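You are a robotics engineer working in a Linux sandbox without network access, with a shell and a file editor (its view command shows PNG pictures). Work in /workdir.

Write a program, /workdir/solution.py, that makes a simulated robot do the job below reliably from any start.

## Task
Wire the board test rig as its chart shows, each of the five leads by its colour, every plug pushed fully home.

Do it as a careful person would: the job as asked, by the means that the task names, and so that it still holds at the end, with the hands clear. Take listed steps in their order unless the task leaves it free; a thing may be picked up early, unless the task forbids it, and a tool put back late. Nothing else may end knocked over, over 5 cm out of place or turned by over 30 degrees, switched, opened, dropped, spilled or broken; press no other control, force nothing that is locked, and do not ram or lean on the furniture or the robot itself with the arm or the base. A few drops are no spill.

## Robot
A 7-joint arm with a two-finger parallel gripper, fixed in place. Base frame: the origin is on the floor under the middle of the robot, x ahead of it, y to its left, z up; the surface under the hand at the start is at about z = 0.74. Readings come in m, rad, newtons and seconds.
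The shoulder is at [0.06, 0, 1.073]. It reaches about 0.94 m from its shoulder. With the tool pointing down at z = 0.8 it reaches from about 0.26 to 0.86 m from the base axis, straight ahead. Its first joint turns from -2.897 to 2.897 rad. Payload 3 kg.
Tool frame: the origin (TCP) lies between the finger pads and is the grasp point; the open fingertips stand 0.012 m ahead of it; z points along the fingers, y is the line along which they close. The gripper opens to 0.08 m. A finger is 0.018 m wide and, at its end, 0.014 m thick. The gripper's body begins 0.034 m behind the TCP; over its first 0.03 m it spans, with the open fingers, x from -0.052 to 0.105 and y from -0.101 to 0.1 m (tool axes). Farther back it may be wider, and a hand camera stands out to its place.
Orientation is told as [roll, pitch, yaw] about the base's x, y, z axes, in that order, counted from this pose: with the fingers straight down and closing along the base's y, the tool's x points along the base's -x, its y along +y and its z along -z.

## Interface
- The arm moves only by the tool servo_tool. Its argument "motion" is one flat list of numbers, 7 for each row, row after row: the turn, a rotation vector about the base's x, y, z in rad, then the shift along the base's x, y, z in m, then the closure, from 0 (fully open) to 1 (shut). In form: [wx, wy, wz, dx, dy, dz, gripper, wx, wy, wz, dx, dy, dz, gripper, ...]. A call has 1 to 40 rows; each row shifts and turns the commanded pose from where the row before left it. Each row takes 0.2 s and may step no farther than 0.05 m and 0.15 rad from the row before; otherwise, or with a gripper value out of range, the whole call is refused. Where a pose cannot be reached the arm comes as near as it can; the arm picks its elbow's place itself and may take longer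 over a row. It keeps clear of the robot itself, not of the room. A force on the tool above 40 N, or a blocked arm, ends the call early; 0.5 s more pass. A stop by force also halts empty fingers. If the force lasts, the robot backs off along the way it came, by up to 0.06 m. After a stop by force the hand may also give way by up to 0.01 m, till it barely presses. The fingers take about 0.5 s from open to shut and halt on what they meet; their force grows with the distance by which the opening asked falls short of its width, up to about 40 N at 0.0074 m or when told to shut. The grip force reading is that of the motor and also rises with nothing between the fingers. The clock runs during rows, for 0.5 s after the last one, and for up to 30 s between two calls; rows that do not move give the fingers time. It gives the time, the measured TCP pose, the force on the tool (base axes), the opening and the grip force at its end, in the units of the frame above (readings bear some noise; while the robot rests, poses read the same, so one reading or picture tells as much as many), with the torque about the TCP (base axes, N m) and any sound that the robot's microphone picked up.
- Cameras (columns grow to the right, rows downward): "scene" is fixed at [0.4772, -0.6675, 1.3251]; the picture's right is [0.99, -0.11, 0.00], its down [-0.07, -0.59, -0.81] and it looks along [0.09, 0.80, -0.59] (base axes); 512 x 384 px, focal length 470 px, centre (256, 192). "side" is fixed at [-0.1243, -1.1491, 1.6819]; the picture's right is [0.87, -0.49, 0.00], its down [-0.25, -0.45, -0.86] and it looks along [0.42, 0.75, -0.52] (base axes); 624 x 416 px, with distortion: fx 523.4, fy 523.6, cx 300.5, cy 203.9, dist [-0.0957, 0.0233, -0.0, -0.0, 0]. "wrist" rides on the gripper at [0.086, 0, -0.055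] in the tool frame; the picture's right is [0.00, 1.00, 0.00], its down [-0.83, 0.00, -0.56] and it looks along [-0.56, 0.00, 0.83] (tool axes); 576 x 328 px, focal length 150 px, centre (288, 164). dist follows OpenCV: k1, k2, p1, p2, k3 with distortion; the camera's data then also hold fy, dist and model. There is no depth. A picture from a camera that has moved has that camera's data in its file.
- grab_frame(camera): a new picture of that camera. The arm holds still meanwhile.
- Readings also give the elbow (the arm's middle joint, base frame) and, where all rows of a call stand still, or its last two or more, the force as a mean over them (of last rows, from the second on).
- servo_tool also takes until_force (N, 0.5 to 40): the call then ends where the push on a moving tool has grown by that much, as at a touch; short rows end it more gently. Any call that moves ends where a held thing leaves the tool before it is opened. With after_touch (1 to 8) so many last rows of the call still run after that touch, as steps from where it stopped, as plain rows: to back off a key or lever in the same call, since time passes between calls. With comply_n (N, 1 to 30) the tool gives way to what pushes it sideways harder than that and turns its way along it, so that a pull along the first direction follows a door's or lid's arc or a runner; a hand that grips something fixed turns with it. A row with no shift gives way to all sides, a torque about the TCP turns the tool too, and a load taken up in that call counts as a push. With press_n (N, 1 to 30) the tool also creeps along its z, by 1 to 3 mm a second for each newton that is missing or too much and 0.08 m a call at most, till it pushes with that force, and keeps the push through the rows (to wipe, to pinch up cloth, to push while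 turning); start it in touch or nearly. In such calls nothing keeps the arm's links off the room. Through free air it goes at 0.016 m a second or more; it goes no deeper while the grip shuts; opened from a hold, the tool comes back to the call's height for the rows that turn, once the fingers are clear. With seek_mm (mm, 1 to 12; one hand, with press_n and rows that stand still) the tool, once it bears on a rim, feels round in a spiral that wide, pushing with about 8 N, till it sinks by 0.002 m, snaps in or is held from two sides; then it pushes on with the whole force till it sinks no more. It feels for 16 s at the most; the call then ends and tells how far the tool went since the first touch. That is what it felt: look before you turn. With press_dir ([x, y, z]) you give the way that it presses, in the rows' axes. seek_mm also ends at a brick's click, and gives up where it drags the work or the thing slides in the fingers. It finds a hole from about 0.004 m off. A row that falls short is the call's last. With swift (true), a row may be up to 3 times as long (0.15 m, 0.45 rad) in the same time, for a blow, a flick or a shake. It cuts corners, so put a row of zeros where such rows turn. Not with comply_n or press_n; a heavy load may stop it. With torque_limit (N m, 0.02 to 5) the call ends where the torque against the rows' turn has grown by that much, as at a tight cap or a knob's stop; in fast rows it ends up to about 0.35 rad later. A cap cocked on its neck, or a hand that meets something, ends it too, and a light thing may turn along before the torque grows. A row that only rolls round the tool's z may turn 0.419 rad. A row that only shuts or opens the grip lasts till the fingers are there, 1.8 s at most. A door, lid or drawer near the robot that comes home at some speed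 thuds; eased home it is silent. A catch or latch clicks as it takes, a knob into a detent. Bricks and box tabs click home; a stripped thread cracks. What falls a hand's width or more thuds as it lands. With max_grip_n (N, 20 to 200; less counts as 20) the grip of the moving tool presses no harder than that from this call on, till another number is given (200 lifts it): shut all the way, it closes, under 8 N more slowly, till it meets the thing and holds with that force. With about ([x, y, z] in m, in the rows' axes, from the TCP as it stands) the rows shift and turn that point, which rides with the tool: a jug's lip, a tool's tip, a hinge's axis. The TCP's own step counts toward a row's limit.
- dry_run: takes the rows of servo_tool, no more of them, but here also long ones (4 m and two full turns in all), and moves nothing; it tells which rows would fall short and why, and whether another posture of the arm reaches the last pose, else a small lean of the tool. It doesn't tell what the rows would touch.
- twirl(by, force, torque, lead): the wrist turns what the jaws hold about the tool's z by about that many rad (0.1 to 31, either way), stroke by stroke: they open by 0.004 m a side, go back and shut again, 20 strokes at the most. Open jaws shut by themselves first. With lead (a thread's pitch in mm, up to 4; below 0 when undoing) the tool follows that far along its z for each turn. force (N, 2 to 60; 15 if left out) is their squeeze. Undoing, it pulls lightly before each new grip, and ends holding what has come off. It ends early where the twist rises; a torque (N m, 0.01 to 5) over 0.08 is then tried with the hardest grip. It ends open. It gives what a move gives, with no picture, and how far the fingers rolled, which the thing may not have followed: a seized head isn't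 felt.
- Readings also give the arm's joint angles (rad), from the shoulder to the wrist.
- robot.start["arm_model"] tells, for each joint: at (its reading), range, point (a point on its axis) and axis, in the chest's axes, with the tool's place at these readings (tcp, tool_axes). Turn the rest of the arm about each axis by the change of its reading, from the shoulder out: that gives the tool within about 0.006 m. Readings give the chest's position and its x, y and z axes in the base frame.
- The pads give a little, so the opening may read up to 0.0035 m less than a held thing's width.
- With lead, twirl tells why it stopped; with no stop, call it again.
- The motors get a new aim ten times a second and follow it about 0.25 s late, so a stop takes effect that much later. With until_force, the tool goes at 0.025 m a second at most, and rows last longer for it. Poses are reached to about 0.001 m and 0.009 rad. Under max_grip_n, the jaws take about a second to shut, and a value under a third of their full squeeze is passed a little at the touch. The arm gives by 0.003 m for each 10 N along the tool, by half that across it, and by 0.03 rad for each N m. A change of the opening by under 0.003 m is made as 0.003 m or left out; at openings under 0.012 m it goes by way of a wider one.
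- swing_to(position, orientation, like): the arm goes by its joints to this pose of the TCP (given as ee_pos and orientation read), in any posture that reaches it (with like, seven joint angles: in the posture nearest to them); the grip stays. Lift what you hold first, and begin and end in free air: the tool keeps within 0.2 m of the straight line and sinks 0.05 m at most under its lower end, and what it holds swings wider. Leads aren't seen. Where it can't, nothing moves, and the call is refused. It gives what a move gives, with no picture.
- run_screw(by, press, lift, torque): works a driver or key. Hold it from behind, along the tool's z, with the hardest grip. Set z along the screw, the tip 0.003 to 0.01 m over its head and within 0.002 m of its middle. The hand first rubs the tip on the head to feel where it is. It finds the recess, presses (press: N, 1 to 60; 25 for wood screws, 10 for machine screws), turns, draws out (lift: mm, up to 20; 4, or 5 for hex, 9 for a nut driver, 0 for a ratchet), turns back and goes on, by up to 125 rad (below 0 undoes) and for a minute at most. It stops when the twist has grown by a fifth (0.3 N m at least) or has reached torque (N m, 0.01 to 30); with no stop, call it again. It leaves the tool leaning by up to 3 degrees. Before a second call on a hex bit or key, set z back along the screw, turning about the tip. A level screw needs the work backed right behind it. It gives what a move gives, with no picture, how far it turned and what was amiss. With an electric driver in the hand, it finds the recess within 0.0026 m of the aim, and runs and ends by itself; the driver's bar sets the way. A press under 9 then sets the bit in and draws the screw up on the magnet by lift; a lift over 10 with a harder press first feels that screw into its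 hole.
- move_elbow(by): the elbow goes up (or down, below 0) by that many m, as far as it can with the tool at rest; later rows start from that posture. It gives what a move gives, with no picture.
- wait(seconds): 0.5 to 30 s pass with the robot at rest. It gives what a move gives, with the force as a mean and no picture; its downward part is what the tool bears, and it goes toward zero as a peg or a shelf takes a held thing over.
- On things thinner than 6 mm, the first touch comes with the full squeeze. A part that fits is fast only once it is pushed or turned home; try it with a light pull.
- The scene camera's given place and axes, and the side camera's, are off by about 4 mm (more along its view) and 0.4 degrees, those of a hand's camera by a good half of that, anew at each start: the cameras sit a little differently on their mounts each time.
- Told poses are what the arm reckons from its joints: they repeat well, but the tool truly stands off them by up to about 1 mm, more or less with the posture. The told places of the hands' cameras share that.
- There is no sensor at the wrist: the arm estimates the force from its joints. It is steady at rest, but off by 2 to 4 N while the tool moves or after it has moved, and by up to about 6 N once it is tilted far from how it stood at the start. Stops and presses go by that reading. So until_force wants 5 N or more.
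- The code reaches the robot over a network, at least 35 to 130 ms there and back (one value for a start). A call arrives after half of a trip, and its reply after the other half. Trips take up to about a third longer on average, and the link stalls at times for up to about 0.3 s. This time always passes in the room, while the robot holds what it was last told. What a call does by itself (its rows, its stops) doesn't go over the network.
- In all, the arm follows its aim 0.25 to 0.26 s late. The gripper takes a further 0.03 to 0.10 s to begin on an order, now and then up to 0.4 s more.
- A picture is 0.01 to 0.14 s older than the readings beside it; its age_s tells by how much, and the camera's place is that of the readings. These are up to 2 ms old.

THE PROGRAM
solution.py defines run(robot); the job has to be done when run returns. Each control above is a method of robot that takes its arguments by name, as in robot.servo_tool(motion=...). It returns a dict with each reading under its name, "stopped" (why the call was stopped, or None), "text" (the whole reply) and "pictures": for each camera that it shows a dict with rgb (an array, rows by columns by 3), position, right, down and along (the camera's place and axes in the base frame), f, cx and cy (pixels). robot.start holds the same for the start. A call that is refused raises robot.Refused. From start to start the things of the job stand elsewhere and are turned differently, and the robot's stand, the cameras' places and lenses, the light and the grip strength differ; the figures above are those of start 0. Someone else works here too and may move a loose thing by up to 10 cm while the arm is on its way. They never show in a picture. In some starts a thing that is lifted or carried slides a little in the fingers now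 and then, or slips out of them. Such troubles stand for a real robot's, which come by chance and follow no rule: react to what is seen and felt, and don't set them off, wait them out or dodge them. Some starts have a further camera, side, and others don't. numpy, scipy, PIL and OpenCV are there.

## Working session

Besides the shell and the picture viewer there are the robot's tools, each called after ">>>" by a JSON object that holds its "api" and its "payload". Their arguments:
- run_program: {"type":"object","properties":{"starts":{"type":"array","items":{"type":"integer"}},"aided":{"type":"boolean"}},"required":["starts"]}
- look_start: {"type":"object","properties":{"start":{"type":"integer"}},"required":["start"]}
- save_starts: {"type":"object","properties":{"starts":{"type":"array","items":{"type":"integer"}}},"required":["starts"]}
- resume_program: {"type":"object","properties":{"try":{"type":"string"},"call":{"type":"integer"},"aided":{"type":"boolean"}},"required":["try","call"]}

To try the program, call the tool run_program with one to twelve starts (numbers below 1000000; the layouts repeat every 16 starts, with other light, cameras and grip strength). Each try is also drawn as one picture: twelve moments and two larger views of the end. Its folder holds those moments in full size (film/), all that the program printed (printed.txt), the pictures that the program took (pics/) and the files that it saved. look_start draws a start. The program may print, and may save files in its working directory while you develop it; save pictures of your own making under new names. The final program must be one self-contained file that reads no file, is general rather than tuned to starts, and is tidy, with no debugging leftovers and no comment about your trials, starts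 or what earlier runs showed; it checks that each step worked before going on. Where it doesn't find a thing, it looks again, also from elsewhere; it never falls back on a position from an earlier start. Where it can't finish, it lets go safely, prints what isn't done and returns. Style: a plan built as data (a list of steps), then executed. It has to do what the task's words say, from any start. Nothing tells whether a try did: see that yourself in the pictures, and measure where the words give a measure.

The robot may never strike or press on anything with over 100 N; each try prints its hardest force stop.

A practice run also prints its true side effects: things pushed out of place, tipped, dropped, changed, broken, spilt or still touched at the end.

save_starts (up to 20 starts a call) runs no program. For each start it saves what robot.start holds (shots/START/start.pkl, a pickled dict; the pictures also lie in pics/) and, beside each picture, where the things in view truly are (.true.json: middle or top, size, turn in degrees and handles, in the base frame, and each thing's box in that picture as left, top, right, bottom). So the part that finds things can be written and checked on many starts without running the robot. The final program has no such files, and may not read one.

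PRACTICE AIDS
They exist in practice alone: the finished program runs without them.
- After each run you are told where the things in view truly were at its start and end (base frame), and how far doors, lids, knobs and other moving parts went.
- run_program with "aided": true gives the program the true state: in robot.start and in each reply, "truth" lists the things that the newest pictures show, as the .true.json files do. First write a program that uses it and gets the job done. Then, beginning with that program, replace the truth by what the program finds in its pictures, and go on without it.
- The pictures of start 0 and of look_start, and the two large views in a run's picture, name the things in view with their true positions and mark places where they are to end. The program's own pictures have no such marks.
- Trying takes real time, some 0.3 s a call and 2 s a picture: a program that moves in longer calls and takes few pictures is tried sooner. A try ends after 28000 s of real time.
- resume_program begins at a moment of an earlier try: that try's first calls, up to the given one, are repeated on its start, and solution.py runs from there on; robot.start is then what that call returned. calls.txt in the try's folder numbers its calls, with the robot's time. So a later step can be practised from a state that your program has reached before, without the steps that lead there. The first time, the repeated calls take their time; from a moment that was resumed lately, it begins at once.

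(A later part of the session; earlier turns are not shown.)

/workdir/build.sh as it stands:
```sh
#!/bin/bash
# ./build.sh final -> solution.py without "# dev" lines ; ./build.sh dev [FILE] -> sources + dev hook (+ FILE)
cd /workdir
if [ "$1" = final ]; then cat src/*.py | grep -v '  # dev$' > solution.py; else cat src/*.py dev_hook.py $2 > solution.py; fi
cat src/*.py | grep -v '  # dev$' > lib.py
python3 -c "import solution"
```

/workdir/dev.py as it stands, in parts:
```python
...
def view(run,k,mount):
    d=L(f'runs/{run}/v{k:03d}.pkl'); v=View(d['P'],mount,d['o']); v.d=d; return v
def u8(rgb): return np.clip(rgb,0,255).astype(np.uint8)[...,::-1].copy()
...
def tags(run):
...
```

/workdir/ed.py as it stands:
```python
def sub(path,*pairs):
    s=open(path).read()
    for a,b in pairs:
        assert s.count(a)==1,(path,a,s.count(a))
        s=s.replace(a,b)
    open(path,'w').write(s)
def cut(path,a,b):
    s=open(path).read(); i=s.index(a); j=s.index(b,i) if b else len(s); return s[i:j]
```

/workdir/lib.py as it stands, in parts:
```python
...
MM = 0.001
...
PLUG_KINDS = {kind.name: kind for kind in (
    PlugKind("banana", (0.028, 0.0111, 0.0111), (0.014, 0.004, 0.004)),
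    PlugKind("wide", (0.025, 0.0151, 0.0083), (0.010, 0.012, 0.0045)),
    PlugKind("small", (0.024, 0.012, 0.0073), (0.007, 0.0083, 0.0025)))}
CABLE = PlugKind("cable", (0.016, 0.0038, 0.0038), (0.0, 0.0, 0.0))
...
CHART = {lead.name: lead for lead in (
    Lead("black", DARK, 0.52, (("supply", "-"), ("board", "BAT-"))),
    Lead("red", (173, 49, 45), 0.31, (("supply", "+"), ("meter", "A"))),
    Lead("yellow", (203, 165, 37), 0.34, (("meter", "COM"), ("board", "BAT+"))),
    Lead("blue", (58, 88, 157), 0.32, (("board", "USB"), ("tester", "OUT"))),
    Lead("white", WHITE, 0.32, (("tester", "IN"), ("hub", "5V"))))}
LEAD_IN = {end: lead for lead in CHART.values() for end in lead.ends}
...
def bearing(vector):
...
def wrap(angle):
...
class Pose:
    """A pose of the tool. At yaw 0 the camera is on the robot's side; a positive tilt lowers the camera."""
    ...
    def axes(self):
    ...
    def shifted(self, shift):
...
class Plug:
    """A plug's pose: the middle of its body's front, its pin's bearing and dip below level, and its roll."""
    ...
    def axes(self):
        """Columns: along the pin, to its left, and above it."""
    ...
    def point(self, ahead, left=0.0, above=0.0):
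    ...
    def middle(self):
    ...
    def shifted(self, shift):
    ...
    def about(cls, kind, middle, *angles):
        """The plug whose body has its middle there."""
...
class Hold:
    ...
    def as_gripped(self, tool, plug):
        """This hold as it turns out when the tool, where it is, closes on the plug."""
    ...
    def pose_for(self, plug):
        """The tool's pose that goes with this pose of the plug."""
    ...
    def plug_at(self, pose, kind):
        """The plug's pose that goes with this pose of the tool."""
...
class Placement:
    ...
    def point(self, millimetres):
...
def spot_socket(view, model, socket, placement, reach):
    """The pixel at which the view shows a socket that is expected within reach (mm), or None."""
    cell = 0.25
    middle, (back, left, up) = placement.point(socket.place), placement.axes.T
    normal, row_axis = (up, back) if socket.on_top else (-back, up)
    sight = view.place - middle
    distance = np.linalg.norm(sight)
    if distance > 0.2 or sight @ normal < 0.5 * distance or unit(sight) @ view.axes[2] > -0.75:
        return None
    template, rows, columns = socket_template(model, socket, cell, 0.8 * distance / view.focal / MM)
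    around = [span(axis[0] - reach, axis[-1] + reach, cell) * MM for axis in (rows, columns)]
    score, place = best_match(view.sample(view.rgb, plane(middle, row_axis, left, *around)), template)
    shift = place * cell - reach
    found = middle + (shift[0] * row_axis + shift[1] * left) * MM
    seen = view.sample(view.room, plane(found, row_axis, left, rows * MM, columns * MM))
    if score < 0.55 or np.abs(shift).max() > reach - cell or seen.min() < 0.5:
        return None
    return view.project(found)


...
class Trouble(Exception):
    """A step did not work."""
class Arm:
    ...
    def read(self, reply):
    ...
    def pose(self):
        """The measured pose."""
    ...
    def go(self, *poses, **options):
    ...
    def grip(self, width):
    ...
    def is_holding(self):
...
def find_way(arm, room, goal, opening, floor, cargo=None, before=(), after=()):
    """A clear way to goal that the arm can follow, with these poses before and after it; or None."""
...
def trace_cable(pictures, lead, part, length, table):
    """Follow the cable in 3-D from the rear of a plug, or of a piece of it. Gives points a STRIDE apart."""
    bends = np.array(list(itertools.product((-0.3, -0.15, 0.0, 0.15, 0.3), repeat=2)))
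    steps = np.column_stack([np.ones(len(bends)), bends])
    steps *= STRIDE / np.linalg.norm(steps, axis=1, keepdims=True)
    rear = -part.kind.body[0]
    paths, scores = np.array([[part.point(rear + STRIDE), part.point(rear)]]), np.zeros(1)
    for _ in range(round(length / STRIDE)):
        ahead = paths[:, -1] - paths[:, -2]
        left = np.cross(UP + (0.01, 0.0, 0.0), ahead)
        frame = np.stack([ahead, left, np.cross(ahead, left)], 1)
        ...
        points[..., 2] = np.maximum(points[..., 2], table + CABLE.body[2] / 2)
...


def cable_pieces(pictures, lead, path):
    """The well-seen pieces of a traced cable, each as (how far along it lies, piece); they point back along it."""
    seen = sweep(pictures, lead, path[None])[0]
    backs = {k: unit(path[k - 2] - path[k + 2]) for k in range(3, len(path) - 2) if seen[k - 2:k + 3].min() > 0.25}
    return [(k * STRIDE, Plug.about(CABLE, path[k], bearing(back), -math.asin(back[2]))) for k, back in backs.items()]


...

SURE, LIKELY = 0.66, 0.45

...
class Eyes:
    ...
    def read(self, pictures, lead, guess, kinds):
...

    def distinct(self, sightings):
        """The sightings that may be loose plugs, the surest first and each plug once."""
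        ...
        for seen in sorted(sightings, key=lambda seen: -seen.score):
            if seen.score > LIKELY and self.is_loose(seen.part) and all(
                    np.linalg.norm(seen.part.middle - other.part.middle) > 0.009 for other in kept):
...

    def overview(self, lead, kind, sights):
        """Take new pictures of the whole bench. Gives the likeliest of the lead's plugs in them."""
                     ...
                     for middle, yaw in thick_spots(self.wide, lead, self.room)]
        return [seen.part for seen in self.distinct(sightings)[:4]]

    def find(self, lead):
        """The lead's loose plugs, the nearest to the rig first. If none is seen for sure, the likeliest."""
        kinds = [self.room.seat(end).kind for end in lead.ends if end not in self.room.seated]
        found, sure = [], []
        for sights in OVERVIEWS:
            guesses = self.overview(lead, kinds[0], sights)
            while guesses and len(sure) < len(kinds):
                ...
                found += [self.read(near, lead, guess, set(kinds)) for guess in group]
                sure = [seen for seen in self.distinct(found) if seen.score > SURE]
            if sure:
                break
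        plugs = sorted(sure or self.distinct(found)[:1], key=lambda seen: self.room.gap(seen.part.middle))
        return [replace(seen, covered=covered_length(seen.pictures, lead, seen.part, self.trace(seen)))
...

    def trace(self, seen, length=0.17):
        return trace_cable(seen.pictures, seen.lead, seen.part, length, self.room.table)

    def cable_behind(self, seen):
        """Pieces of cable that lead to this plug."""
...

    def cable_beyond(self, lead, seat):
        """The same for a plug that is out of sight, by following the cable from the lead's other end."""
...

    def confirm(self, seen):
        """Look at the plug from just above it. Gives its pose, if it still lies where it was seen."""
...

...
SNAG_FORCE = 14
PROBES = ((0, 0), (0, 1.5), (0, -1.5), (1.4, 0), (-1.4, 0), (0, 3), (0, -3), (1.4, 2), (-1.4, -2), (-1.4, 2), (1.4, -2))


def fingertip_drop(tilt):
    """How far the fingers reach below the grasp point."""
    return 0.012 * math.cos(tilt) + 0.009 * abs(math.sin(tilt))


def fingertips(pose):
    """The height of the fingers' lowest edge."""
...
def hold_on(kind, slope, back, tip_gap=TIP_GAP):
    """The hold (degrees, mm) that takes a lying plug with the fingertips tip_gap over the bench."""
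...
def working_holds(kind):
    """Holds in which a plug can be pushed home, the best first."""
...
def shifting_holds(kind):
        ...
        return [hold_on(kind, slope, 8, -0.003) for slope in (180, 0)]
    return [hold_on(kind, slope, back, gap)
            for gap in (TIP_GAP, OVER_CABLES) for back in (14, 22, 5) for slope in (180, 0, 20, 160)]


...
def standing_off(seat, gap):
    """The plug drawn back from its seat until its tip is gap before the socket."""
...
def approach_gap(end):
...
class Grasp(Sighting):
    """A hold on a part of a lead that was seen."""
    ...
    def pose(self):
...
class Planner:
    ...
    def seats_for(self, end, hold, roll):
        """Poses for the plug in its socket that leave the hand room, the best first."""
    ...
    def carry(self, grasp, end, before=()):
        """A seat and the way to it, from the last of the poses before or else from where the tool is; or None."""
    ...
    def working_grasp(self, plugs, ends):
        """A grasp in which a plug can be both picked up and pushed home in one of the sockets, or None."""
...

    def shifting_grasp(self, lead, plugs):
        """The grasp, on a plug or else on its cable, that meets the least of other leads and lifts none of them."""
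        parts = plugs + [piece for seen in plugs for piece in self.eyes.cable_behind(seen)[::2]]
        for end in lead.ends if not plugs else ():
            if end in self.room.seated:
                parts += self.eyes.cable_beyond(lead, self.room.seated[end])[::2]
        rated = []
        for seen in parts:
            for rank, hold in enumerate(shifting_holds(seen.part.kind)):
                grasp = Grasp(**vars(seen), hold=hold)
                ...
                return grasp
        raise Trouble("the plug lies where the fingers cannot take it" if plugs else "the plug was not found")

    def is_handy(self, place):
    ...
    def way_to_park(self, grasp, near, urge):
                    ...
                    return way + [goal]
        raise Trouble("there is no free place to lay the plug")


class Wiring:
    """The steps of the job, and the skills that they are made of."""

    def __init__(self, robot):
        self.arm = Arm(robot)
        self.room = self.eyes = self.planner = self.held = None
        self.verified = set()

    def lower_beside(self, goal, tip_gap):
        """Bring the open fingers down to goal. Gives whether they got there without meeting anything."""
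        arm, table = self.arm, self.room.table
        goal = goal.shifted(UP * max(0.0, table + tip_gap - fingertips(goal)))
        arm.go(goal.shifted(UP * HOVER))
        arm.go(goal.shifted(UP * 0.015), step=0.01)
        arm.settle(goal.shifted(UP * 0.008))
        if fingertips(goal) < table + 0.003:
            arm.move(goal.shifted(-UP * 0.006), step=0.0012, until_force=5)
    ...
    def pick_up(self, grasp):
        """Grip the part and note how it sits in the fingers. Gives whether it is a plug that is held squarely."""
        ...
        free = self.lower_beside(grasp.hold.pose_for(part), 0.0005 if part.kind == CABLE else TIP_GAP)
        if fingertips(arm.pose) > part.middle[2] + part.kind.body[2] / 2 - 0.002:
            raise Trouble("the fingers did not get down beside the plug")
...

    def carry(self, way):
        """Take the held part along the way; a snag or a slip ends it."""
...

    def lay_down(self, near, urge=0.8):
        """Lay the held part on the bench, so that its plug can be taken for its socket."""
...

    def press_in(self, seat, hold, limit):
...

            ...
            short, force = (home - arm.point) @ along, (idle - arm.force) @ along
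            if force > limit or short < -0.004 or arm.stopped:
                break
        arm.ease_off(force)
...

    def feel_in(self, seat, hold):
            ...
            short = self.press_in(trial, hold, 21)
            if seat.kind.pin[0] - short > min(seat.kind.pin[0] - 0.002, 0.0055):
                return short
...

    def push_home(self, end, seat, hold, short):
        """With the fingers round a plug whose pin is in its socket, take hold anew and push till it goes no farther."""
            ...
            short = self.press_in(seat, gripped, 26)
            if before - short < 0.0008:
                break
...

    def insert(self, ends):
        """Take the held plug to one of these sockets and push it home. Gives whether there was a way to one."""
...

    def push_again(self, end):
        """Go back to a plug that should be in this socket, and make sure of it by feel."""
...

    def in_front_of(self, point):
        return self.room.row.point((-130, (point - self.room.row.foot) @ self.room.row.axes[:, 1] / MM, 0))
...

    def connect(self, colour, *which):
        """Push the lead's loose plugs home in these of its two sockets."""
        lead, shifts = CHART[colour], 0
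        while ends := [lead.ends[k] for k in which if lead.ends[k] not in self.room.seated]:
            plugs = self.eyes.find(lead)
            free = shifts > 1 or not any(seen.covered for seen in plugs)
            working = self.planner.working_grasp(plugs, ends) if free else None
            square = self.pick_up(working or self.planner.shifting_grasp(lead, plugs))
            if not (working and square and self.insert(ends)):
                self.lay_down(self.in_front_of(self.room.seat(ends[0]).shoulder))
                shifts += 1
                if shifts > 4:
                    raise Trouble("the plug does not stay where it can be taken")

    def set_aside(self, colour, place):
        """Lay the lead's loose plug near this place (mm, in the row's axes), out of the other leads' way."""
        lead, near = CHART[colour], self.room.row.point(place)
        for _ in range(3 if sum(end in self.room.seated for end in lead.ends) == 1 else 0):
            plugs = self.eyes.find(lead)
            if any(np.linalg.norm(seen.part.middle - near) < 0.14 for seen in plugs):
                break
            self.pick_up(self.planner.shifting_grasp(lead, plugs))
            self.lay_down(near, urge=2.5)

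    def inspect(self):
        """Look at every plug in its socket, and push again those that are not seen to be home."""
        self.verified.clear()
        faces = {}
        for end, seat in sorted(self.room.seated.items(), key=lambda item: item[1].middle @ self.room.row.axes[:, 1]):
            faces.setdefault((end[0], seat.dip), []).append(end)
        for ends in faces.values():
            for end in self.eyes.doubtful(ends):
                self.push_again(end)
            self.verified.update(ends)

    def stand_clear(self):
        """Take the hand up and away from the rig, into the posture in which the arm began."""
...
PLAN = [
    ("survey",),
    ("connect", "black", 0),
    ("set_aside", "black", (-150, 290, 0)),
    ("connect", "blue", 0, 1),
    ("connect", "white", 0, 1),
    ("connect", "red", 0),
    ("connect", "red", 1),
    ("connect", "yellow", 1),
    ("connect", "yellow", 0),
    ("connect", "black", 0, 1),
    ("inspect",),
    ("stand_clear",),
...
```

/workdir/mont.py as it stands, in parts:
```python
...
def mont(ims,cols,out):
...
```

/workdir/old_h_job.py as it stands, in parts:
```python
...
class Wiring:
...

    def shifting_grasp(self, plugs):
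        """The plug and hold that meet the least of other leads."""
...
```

View /workdir/v/m.png

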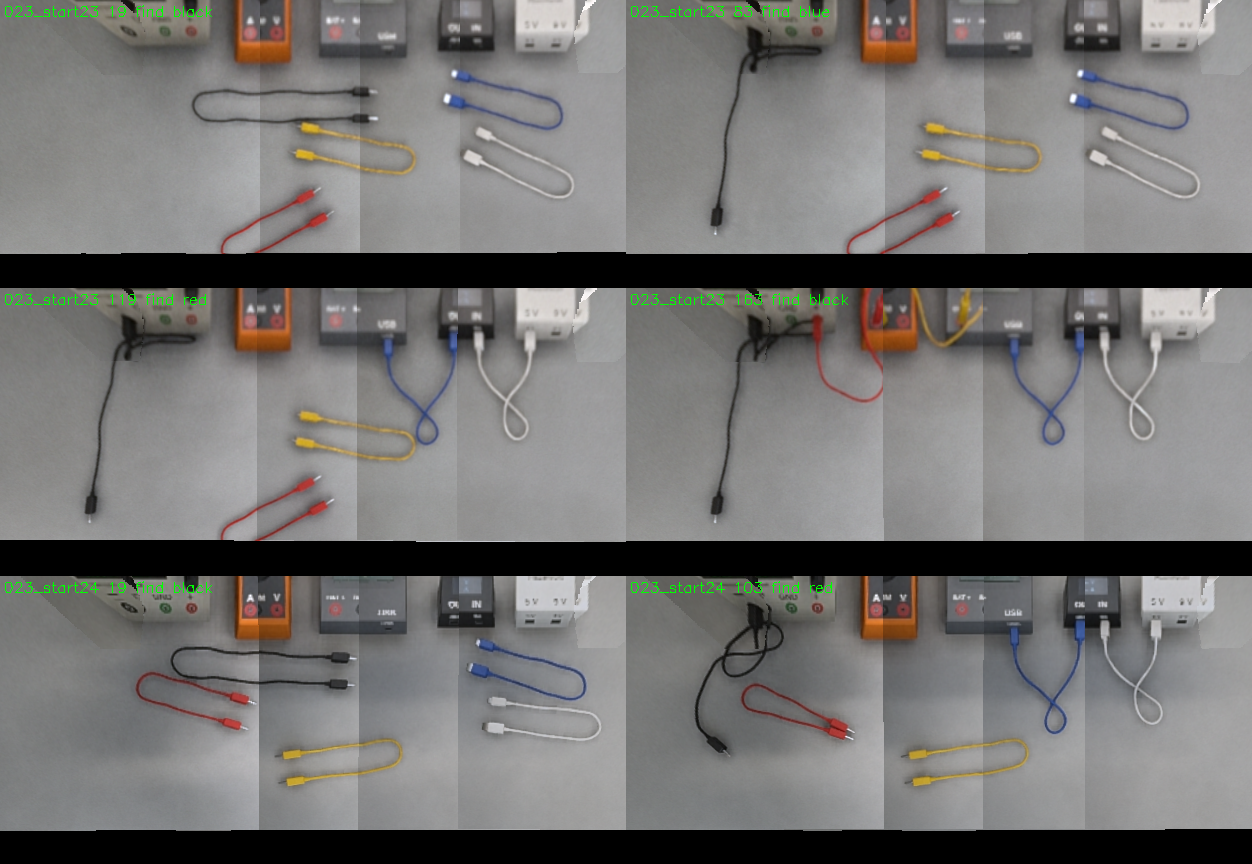

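```bash
cd /workdir
python3 - <<'E'
from dev import *
ims=[]
for run in ('023_start29','023_start15'):
    ks=[k for t,v in tags(run).items() if t.startswith('hand') for k in v]
    for k in sorted(ks)[:9]:
        d=L(f'runs/{run}/v{k:03d}.pkl'); im=u8(d['P']['rgb'])[110:230,238:338]; im=cv2.resize(im,None,fx=2,fy=2,interpolation=cv2.INTER_CUBIC); cv2.putText(im,f"{k}",(3,16),0,0.5,(0,255,0),1); ims.append(im)
mont(ims,6,'v/m.png')
E
```

```text
(no output)
```

View /workdir/v/m.png

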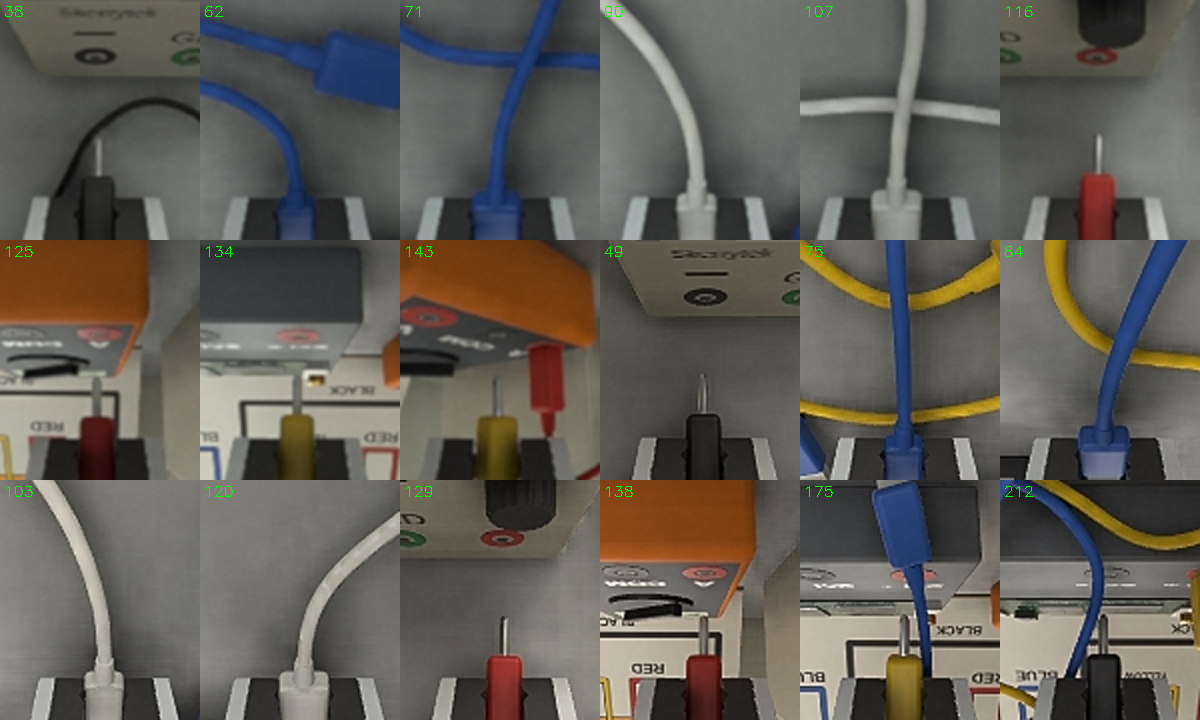

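```bash
cd /workdir && python3 - <<'E'
import glob,re,collections
res=collections.defaultdict(list)
for f in sorted(glob.glob('runs/02[23]*/printed.txt')):
    L=open(f).read().split('\n')
    for i,l in enumerate(L):
        if 'in hand' in l:
            kind=re.search(r'(banana|wide|small)',l).group(1)
            ps=[]
            j=i+1
            while j<len(L) and L[j].strip().startswith('push'): ps.append(L[j].strip()[5:].split('|')[0]); j+=1
            res[kind].append((f[5:16],l.split()[3],ps))
for k in ('small','wide'):
    print(k)
    for r,e,ps in res[k][:16]: print(' ',r,e,len(ps),' // '.join(ps[:-1]))
print('multi')
for k in res:
    for r,e,ps in res[k]:
        if len(ps)>2 and k=='banana': print(' ',r,e,len(ps),' // '.join(ps)[:330])
E
```

```text
small
  022_start10 USB 5 7.5:1 6.0:6 4.6:12 0.7:10 0.5:17 0.4:24  // 0.4:11 0.3:19 -0.1:26 -0.6:28  // -0.1:11 -0.1:19 -0.5:26 -0.9:28  // -0.1:11 -0.2:19 -0.6:26 -0.8:26 
  022_start11 USB 6 7.9:1 6.0:6 4.4:11 0.9:10 0.8:20 0.7:23  // 0.7:8 0.6:21 -0.3:26  // -0.2:13 -0.2:21 -0.4:25 -1.1:28  // -0.1:12 -0.3:21 -1.0:26 -1.4:26  // 0.0:8 -0.3:19 -0.8:25 -0.8:26 
  022_start11 IN 6 7.5:0 5.3:2 4.4:9 2.4:14 -0.6:15 -0.8:24  // -0.0:12 -0.2:20 -1.7:24 -2.4:25 -2.8:26  // -0.1:7 -0.5:19 -2.0:21 -3.3:26 -3.8:26  // -0.1:10 -1.0:17 -2.4:24 -3.0:25 -4.2:25  // -0.1:7 -0.8:16 -1.5:23 -2.7:25 -3.1:26 -3.9:27 
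  022_start12 USB 2 7.5:2 6.2:7 4.7:11 0.7:9 0.4:18 0.3:26 
  022_start12 IN 2 7.5:2 5.8:8 4.3:13 0.6:10 0.4:18 0.2:26 
  022_start13 USB 2 7.7:1 5.9:7 4.6:11 1.0:10 0.3:19 0.3:22 
  022_start13 IN 3 7.1:1 5.1:6 3.7:11 -0.1:9 -0.8:18 -0.9:26  // -0.2:11 -0.3:18 -0.9:31 
  022_start14 USB 3 7.6:3 6.4:8 4.7:12 1.0:10 0.8:20 0.8:24  // 0.6:9 0.6:17 -0.3:27 
  022_start14 IN 2 7.9:1 5.9:6 4.4:12 0.5:9 0.2:17 0.2:23 
  022_start9/ USB 2 8.0:1 6.4:8 4.5:14 1.4:12 1.3:20 1.3:21 1.2:25 
  022_start9/ IN 2 7.6:1 5.8:6 4.2:11 0.2:11 0.1:19 0.0:23 
  023_start15 USB 2 8.0:3 6.4:8 4.8:13 1.2:12 1.1:25 
  023_start15 IN 3 7.5:2 5.6:8 4.1:16 3.0:17 0.1:15 -0.0:21 -0.1:25  // -0.1:7 -0.2:18 -0.8:27 
  023_start15 USB 6 7.0:1 6.5:7 4.4:9 3.1:15 -0.2:12 -0.3:21  // 0.0:6 -0.3:15 -0.4:23 -1.2:27  // -0.1:6 -0.3:16 -0.6:25 -0.8:25 -1.6:27  // -0.2:10 -0.3:16 -0.7:25 -1.0:26  // -0.1:9 -0.2:17 -0.8:25 -0.9:26 
  023_start23 USB 2 8.1:3 6.9:8 5.3:14 1.4:11 1.3:19 1.2:21 
  023_start23 IN 2 7.7:2 5.9:6 4.6:10 0.5:10 0.4:18 0.3:21 
wide
  022_start10 OUT 3 10.3:-0 8.3:4 6.5:10 4.9:13 0.8:9 0.4:19 0.4:23  // 0.3:8 0.2:15 -0.6:23 -1.2:29 
  022_start10 5V 2 9.6:-1 7.8:4 6.2:8 3.7:7 1.1:11 1.0:19 0.8:23 
  022_start11 OUT 2 10.5:-0 8.3:2 6.6:7 4.5:12 0.8:8 0.2:15 -0.5:25 
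  022_start11 5V 6 10.5:-1 8.0:1 6.4:7 4.8:12 1.1:8 -0.1:18 -0.1:23  // -0.1:13 -0.3:23 -0.8:26  // -0.2:9 -0.6:23 -1.4:29  // -0.1:10 -0.3:18 -0.9:31  // -0.3:13 -0.6:22 -1.8:24 -2.2:26 -2.9:28 
  022_start12 OUT 2 10.1:1 8.5:3 7.1:8 4.8:13 0.6:9 0.3:15 0.1:26 
  022_start12 5V 2 10.5:1 8.3:2 7.3:8 5.5:13 0.9:9 0.6:18 0.5:22 
  022_start13 OUT 2 10.6:1 8.4:4 7.0:11 5.2:13 1.5:10 0.4:18 0.3:25 
  022_start13 5V 2 10.3:0 8.1:2 6.9:6 5.2:11 0.4:7 0.1:16 0.0:25 
  022_start14 OUT 2 10.7:0 8.4:4 7.0:9 5.2:13 0.8:8 0.4:18 0.4:23 
  022_start14 5V 2 10.5:0 8.0:3 6.6:10 4.6:14 0.7:9 0.1:18 -0.2:23 
  022_start9/ OUT 2 10.3:-0 8.2:2 7.0:7 4.9:10 0.9:6 0.2:15 0.1:24 
  022_start9/ 5V 2 10.3:1 7.7:4 6.3:8 4.8:14 0.7:9 0.5:18 0.4:23 
  023_start15 OUT 2 10.0:3 8.1:6 6.1:11 4.7:16 0.9:11 0.8:20 0.7:23 
  023_start15 5V 2 10.4:2 8.3:6 7.4:11 5.6:15 1.4:10 1.0:18 0.9:22 
  023_start15 OUT 2 10.4:1 8.4:6 6.6:11 5.4:16 1.7:10 1.2:17 0.9:24 
  023_start23 OUT 2 11.0:-0 8.1:3 6.9:9 5.2:13 1.1:11 1.0:18 0.9:25 
multi
  022_start11 COM 3 14.6:1 13.5:5 12.2:7 9.2:7 6.2:7 6.0:12 5.1:16 4.6:18 4.1:20 3.7:23  // 3.7:6 3.6:10 2.9:15 -1.3:12 -1.3:17 -1.4:23 -1.4:26  // 0.1:6 -0.0:11 -0.0:16 -0.1:22 -0.1:25 -0.2:27 
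  022_start14 COM 3 14.8:1 13.6:6 13.6:11 13.5:17 13.5:21 13.4:22  // 13.6:1 11.0:2 9.6:4 6.0:5 5.4:9 4.1:14 -0.3:10 -0.4:16 -0.5:19 -0.6:23  // -0.1:6 -0.3:12 -0.4:18 -0.5:21 -0.6:27 
  022_start14 BAT- 5 14.5:0 14.4:6 14.4:12 14.3:17 14.3:19 14.3:22  // 14.3:2 14.2:6 14.1:11 14.0:16 14.0:20 14.0:22  // 14.4:1 13.8:4 10.5:6 9.5:10 7.1:10 7.1:15 6.9:20 6.7:22  // 6.4:5 5.4:10 4.5:15 0.2:11 0.0:17 0.0:21 -0.1:26  // -0.1:5 -0.2:10 -0.3:16 -0.3:19 -0.3:25 -0.3:27 
  022_start9/ COM 3 13.9:0 11.5:-0 10.0:3 8.7:7 6.1:8 5.6:14 4.8:19 4.2:22  // 4.2:4 3.8:10 -0.8:9 -1.0:14 -1.1:22 -1.2:26  // -0.2:6 -0.3:14 -0.4:21 -0.5:27 
  022_start9/ BAT- 5 14.6:0 14.5:9 14.5:16 14.5:22  // 14.8:4 14.7:11 14.7:18 14.7:20 14.7:22  // 14.4:2 12.6:5 10.3:6 7.7:7 7.7:13 7.1:19 6.9:22  // 6.4:6 5.3:11 2.3:8 0.5:12 0.5:20 0.4:25 0.4:27  // 0.3:5 0.3:12 0.3:19 0.2:26 
  023_start15 BAT+ 10 13.9:3 13.8:8 13.7:16 13.7:20 13.7:22  // 14.0:0 13.7:7 13.6:12 13.5:19 13.3:21  // 14.5:0 14.0:6 14.0:14 14.0:20 13.9:23  // 14.5:1 14.0:6 14.0:13 14.0:20 13.6:22  // 14.4:0 13.6:6 13.5:13 13.4:19 13.4:22  // 14.0:1 13.7:7 13.5:15 13.6:22  // 14.2:2 12.9:6 10.7:8 9.5:12 7.9:15 7.5:20 7.2:23  // 6.5:6 6.5:12 5.9:18 4.8:23 4.4:25
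  023_start23 BAT- 9 14.4:1 13.0:7 13.0:14 13.0:21 12.9:24  // 14.8:1 13.0:5 12.8:12 12.7:17 12.7:22  // 13.6:1 13.2:7 13.2:14 13.1:21  // 14.2:0 13.0:7 13.0:13 12.9:20 12.9:23  // 14.2:1 13.2:6 13.1:14 13.1:21 13.1:21 13.0:23  // 14.0:1 12.7:7 12.6:14 12.4:21 12.4:23  // 14.4:1 12.2:4 10.0:6 8.5:9 5.7:11 5.2:17 4.5:20 4.4:22  // 4.3:7 3.2:12 -1.4:1
  023_start29 - 4 13.8:-0 13.4:9 13.3:15 13.4:23  // 13.8:0 13.4:5 13.3:14 13.3:23  // 13.8:-0 11.4:0 9.3:4 6.3:2 5.0:8 3.7:12 -0.8:9 -0.9:17 -0.9:23  // -0.2:8 -0.2:16 -0.3:25 -0.3:28 
  023_start29 COM 6 14.0:0 14.0:7 13.9:11 13.9:16 13.6:21 13.5:21 13.5:22  // 13.9:1 13.8:6 13.7:11 13.6:16 13.5:19 13.7:21 13.3:22  // 13.8:0 13.4:6 13.4:12 13.2:17 13.0:20 12.8:22  // 13.6:1 12.8:5 12.6:10 12.5:15 12.1:20 11.7:20 11.6:21  // 14.0:0 11.8:2 11.6:7 11.3:13 11.1:16 10.2:19 9.8:20 8.8:20 8.8:22  // 13.9:-0 11.2:-0 8.8:1 8.6:8 8.5:11 8
  023_start35 COM 3 13.6:1 11.6:2 9.6:7 9.0:10 6.6:13 6.6:19 6.5:22  // 5.9:6 4.5:10 3.8:14 -0.3:9 -0.4:17 -0.5:24 -0.6:26 -0.6:28  // 0.0:7 -0.2:13 -0.3:20 -0.3:25 -0.4:27 
```

```bash
cd /workdir && python3 - <<'E'
from lib import *
for kn,k in PLUG_KINDS.items():
    print(kn)
    for gap in (0.0012,0.0045):
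        for back in (14,22,5,8,19):
            out=[]
            for slope in (180,0,20,160):
                h=hold_on(k,slope,back,gap); p=Plug.about(k,(0.5,0,0.74+k.body[2]/2),0.0); pose=h.pose_for(p)
                a,b=np.meshgrid(np.arange(-k.body[0]*1000+.25,0,.5),np.arange(-k.body[2]*500+.25,k.body[2]*500,.5))
                pts=p.shoulder+np.stack([a,0*a,b],-1)*MM@p.axes.T
                loc=(pts-pose.point)@pose.axes
                out.append(round(((abs(loc[...,0])<0.009)&(loc[...,2]<0.012)).sum()/4))
            print('  ',gap,back,out)
E
grep -h "shift grasp" runs/01[5-9]*/printed.txt runs/02*/printed.txt | grep -v cable | awk '{print $3,$8,$9,$10,$11,$12}' | sed 's/\.[0-9]*//g' | sort | uniq -c | sort -rn
```

```text
banana
   0.0012 14 [180, 180, 129, 129]
   0.0012 22 [150, 150, 124, 124]
   0.0012 5 [140, 140, 93, 93]
   0.0012 8 [170, 170, 111, 111]
   0.0012 19 [180, 180, 129, 129]
   0.0045 14 [117, 117, 66, 66]
   0.0045 22 [98, 98, 65, 65]
   0.0045 5 [91, 91, 52, 52]
   0.0045 8 [110, 110, 60, 60]
   0.0045 19 [117, 117, 66, 66]
wide
   0.0012 14 [135, 135, 81, 81]
   0.0012 22 [90, 90, 62, 62]
   0.0012 5 [105, 105, 62, 62]
   0.0012 8 [128, 128, 72, 72]
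   0.0012 19 [112, 112, 80, 80]
   0.0045 14 [72, 72, 25, 25]
   0.0045 22 [48, 48, 17, 17]
   0.0045 5 [56, 56, 24, 24]
   0.0045 8 [68, 68, 25, 25]
   0.0045 19 [60, 60, 25, 25]
small
   0.0012 14 [117, 117, 62, 62]
   0.0012 22 [72, 72, 41, 41]
   0.0012 5 [91, 91, 50, 50]
   0.0012 8 [110, 110, 58, 58]
   0.0012 19 [91, 91, 58, 58]
   0.0045 14 [54, 54, 14, 14]
   0.0045 22 [33, 33, 6, 6]
   0.0045 5 [42, 42, 14, 14]
   0.0045 8 [51, 51, 14, 14]
   0.0045 19 [42, 42, 14, 14]
     34 banana 0 7]   
     19 banana 0 [14 0 7] 
      3 banana 0 [14 0 10] 
      2 wide 160 [-0 0 12] 
      2 wide 160 [ 0 0 15]
      2 small 0 21]   
      2 banana 5 0 10]  
      2 banana 20 [ 9 0 14]
      2 banana 1 0 11]  
      2 banana 0 16]   
      2 banana 0 10]   
      2 banana 0 0 14]  
      1 wide 20 [ 8 0 18
      1 wide 160 [-8 0 18 ]
      1 wide 160 [-15 0 21] 
      1 wide 0 9]   
      1 wide 0 21]   
      1 small 20 [15 0 21] 
      1 small 20 [ 7 0 19]
      1 small 160 [-15 0 21] 
      1 small 0 9]   
      1 small 0 12]   
      1 banana 9 0 14]  
      1 banana 8 0 17]  
      1 banana 160 [-16 0 20] 
      1 banana 0 [5 0 7] 
      1 banana 0 [22 0 7] 
      1 banana 0 17]   
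      1 banana 0 14]   
```

```bash
cd /workdir && cp -r src src_023 && python3 - <<'E'
from ed import *
H='src/h_job.py'
sub(H,
(cut(H,"PROBES = ","\n\n\ndef fingertip_drop"),
"""PROBES = sorted(((1.6 * column, 1.8 * row + 0.9 * (column % 2)) for column in range(-2, 3) for row in range(-3, 3)),
                key=lambda probe: math.hypot(1.7 * probe[0], probe[1] + 0.4))[:18]"""),
("""    return [hold_on(kind, slope, back, gap)
            for gap in (TIP_GAP, OVER_CABLES) for back in (14, 22, 5) for slope in (180, 0, 20, 160)]""",
"""    return ([hold_on(kind, slope, back) for back in (14, 21, 6) for slope in (180, 0, 20, 160)]
            + [hold_on(kind, slope, back, OVER_CABLES) for back in (14, 19, 7) for slope in (180, 0)])"""),
('''        """The grasp, on a plug or else on its cable, that meets the least of other leads and lifts none of them."""
        parts = plugs + [piece for seen in plugs for piece in self.eyes.cable_behind(seen)[::2]]
        for end in lead.ends if not plugs else ():
            if end in self.room.seated:
                parts += self.eyes.cable_beyond(lead, self.room.seated[end])[::2]
        rated = []
        for seen in parts:
''','''        """The grasp, on a plug or else on its cable, that meets the least of other leads and lifts none; or None."""
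        rated = []
        for seen in plugs + [piece for seen in plugs for piece in self.eyes.cable_behind(seen)[::2]]:
'''),
("    def shifting_grasp(self, lead, plugs):","    def shifting_grasp(self, plugs):"),
("""        raise Trouble("the plug lies where the fingers cannot take it" if plugs else "the plug was not found")
""","        return None\n"),
("""        if fingertips(arm.pose) > part.middle[2]""","""        if not free:
            self.planner.tried.append(grasp)
        if fingertips(arm.pose) > part.middle[2]"""),
("def lay_down(self, near, urge=0.8):","def lay_down(self, near, urge=0.4):"),
("""            if force > limit or short < -0.004 or arm.stopped:
""","""            on_rim = seat.kind.name == "banana" and force > 9 and short > 0.0115
            if on_rim or force > limit or short < -0.004 or arm.stopped:
"""),
("min(seat.kind.pin[0] - 0.002, 0.0055)","min(seat.kind.pin[0] - 0.002, 0.0065)"),
("            if before - short < 0.0008:","            if before - max(short, 0.0) < 0.0008:"),
(cut(H,"    def push_again(self, end):","    def in_front_of"),
'''    def return_to(self, end):
        """Bring the open fingers round the plug that should be in this socket. Gives its seat and the hold."""
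        arm, room = self.arm, self.room
        before = room.seated.pop(end)
        hold = working_holds(before.kind)[0]
        seats = self.planner.seats_for(end, hold, before.roll)
        room.seated[end] = before
        arm.width = before.width + 0.006
        for seat in sorted(seats, key=lambda seat: abs(wrap(seat.yaw - before.yaw))):
            goal = hold.pose_for(seat.shifted(-seat.axes[:, 0] * 0.003))
            way = find_way(arm, room, goal.shifted(-goal.axes[:, 2] * 0.04), arm.width, 0.15, after=[goal])
            if way:
                arm.go(*way)
                arm.go(goal, step=0.003, until_force=12)
                return seat, hold
        raise Trouble("there is no way to the plug")

    def unplug(self, end):
        """Draw the plug out of this socket and keep hold of it."""
        arm = self.arm
        seat, hold = self.return_to(end)
        del self.room.seated[end]
        arm.grip(0.0)
        if not arm.is_holding():
            raise Trouble("the plug is not in its socket")
        self.held = Grasp(LEAD_IN[end], seat, hold=hold.as_gripped(arm, seat))
        arm.go(self.held.hold.pose_for(standing_off(seat, approach_gap(end))), step=0.004)

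    def lay_out(self, lead):
        """Fetch a plug that is out of sight or reach: lift its lead by the other end and lay it on the open bench."""
        seated = [end for end in lead.ends if end in self.room.seated]
        if not seated:
            raise Trouble("neither plug of the lead was found where the fingers can take it")
        self.unplug(seated[0])
        self.carry(self.planner.way_to_spread(self.held))
        self.held = replace(self.held, part=self.held.hold.plug_at(self.arm.aim, self.held.part.kind))
        self.lay_down(self.held.part.middle)

'''),
(cut(H,"    def connect(self, colour, *which):","    def inspect(self):"),
'''    def connect(self, colour, *which):
        """Push the lead's loose plugs home in these of its two sockets; two alike go in this order."""
        lead, shifts = CHART[colour], 0
        for moves in itertools.count():
            open_ends = [lead.ends[k] for k in which if lead.ends[k] not in self.room.seated]
            ends = list({self.room.seat(end).kind: end for end in reversed(open_ends)}.values())[::-1]
            if not ends:
                return
            if moves == 10:
                raise Trouble("the plug does not stay where it can be taken")
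            plugs = self.eyes.find(lead)
            free = shifts > 1 or not any(seen.covered for seen in plugs)
            working = self.planner.working_grasp(plugs, ends) if free else None
            grasp = working or (shifts < 4 and self.planner.shifting_grasp(plugs))
            if not grasp:
                self.lay_out(lead)
                shifts = 0
            elif self.pick_up(grasp) and working and self.insert(ends):
                shifts = 0
            else:
                self.lay_down(self.in_front_of(self.room.seat(ends[0]).shoulder))
                shifts += 1

    def set_aside(self, colour, place):
        """Lay the lead's loose plug near this place (mm, in the row's axes), out of the other leads' way."""
        lead, near = CHART[colour], self.room.row.point(place)
        for _ in range(2 if sum(end in self.room.seated for end in lead.ends) == 1 else 0):
            plugs = self.eyes.find(lead)
            far = [seen for seen in plugs if np.linalg.norm(seen.part.middle - near) > 0.13]
            grasp = self.planner.shifting_grasp(far)
            if not grasp:
                break
            self.pick_up(grasp)
            self.lay_down(near, urge=2.5)

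'''),
("                self.push_again(end)\n","                self.push_home(end, *self.return_to(end), 0.0)\n"),
('''        raise Trouble("there is no free place to lay the plug")
''','''        raise Trouble("there is no free place to lay the plug")

    def way_to_spread(self, grasp):
        """The way on which a lead, held by one plug, is lifted clear and then trailed across the free bench."""
        arm, row, lefts = self.arm, self.room.row, range(-330, 211, 30)
        crowding = self.eyes.crowding(grasp, (-250, -200, -150), lefts).mean(axis=0)
        here = (arm.point - row.foot) @ row.axes[:, 1] / MM
        spans = sorted((crowding[min(first, last):max(first, last) + 1].mean() + 1e-4 * abs(lefts[first] - here),
                        lefts[first], lefts[last])
                       for first, last in itertools.permutations(range(len(lefts)), 2) if abs(first - last) == 6)
        tilt, height = grasp.hold.pose_for(replace(grasp.part, dip=0.0)).tilt, min(grasp.lead.length, 0.42) / MM
        for _, first, last in spans:
            top, low = (Pose(row.point(place), arm.aim.yaw, tilt) for place in ((-220, first, height), (-220, last, 90)))
            way = find_way(arm, self.room, top, arm.opening, 0.0, grasp.cargo, after=[low])
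            if way:
                print('    spread', first, last)  # dev
                return way + [low]
        raise Trouble("there is no way to lift the lead")
'''),
(cut(H,'    ("connect", "black", 0),','    ("inspect",),'),
'''    ("connect", "black", 0),
    ("connect", "red", 0, 1),
    ("set_aside", "black", (-220, 90, 0)),
    ("connect", "yellow", 1, 0),
    ("connect", "blue", 0, 1),
    ("connect", "white", 0, 1),
    ("connect", "black", 0, 1),
'''))
G='src/g_eyes.py'
sub(G,
(cut(G,"    def cable_beyond(","    def confirm("),""),
("""    def trace(self, seen, length=0.17):
        return trace_cable(seen.pictures, seen.lead, seen.part, length, self.room.table)
""","""    def trace(self, seen):
        return trace_cable(seen.pictures, seen.lead, seen.part, 0.15, self.room.table)
"""),
("SURE, LIKELY = 0.66, 0.45","SURE, LIKELY, FAINT = 0.66, 0.45, 0.3"),
("    def distinct(self, sightings):","    def distinct(self, sightings, least):"),
("seen.score > LIKELY and self.is_loose","seen.score > least and self.is_loose"),
("    def overview(self, lead, kind, sights):","    def overview(self, lead, kind, sights, least):"),
("self.distinct(sightings)[:4]","self.distinct(sightings, least)[:4]"),
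("        found, sure = [], []\n","        found, sure, least = [], [], FAINT if len(kinds) == 2 else LIKELY\n"),
("self.overview(lead, kinds[0], sights)","self.overview(lead, kinds[0], sights, least)"),
("sure = [seen for seen in self.distinct(found) if seen.score > SURE]","sure = self.distinct(found, SURE)"),
("sure or self.distinct(found)[:1]","sure or self.distinct(found, least)[:1]"))
F='src/f_plugs.py'
sub(F,
('''    """The well-seen pieces of a traced cable, each as (how far along it lies, piece); they point back along it."""''',
 '''    """The well-seen, fairly level pieces of a traced cable, each as (how far along it lies, piece)."""'''),
("Plug.about(CABLE, path[k], bearing(back), -math.asin(back[2]))) for k, back in backs.items()]","Plug.about(CABLE, path[k], bearing(back))) for k, back in backs.items() if abs(back[2]) < 0.7]"),
("from the rear of a plug, or of a piece of it. Gives","from the rear of a plug. Gives"))
E
./build.sh dev; python3 -c "
from lib import *
print([tuple(np.round(p,1).tolist()) for p in PROBES])"; grep -n "89[0-9]\.\|152[0-9]\.\|153[0-9]\." runs/023_start15/calls.txt | tail -n 12; grep -n " 127[0-9]\." runs/023_start29/calls.txt | tail -n 4
```

```text
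[(0.0, 0.0), (0.0, -1.8), (0.0, 1.8), (-1.6, -0.9), (1.6, -0.9), (-1.6, 0.9), (1.6, 0.9), (0.0, -3.6), (-1.6, -2.7), (1.6, -2.7), (0.0, 3.6), (-1.6, 2.7), (1.6, 2.7), (-1.6, -4.5), (1.6, -4.5), (0.0, -5.4), (-3.2, 0.0), (3.2, 0.0)]
1244:1244 1526.2 s dry_run
1245:1245 1530.0 s servo_tool
1246:1246 1533.3 s swing_to
1247:1247 1533.6 s dry_run
1248:1248 1536.8 s servo_tool
1249:1249 1537.7 s servo_tool
1250:1250 1538.0 s grab_frame
1251:1251 1538.3 s dry_run
1489:1489 1895.7 s servo_tool
1490:1490 1896.8 s servo_tool
1491:1491 1897.0 s grab_frame
1492:1492 1897.4 s dry_run
1090:1090 1272.3 s dry_run
1091:1091 1278.6 s servo_tool
1092:1092 1279.6 s swing_to
1093:1093 1279.9 s dry_run
```

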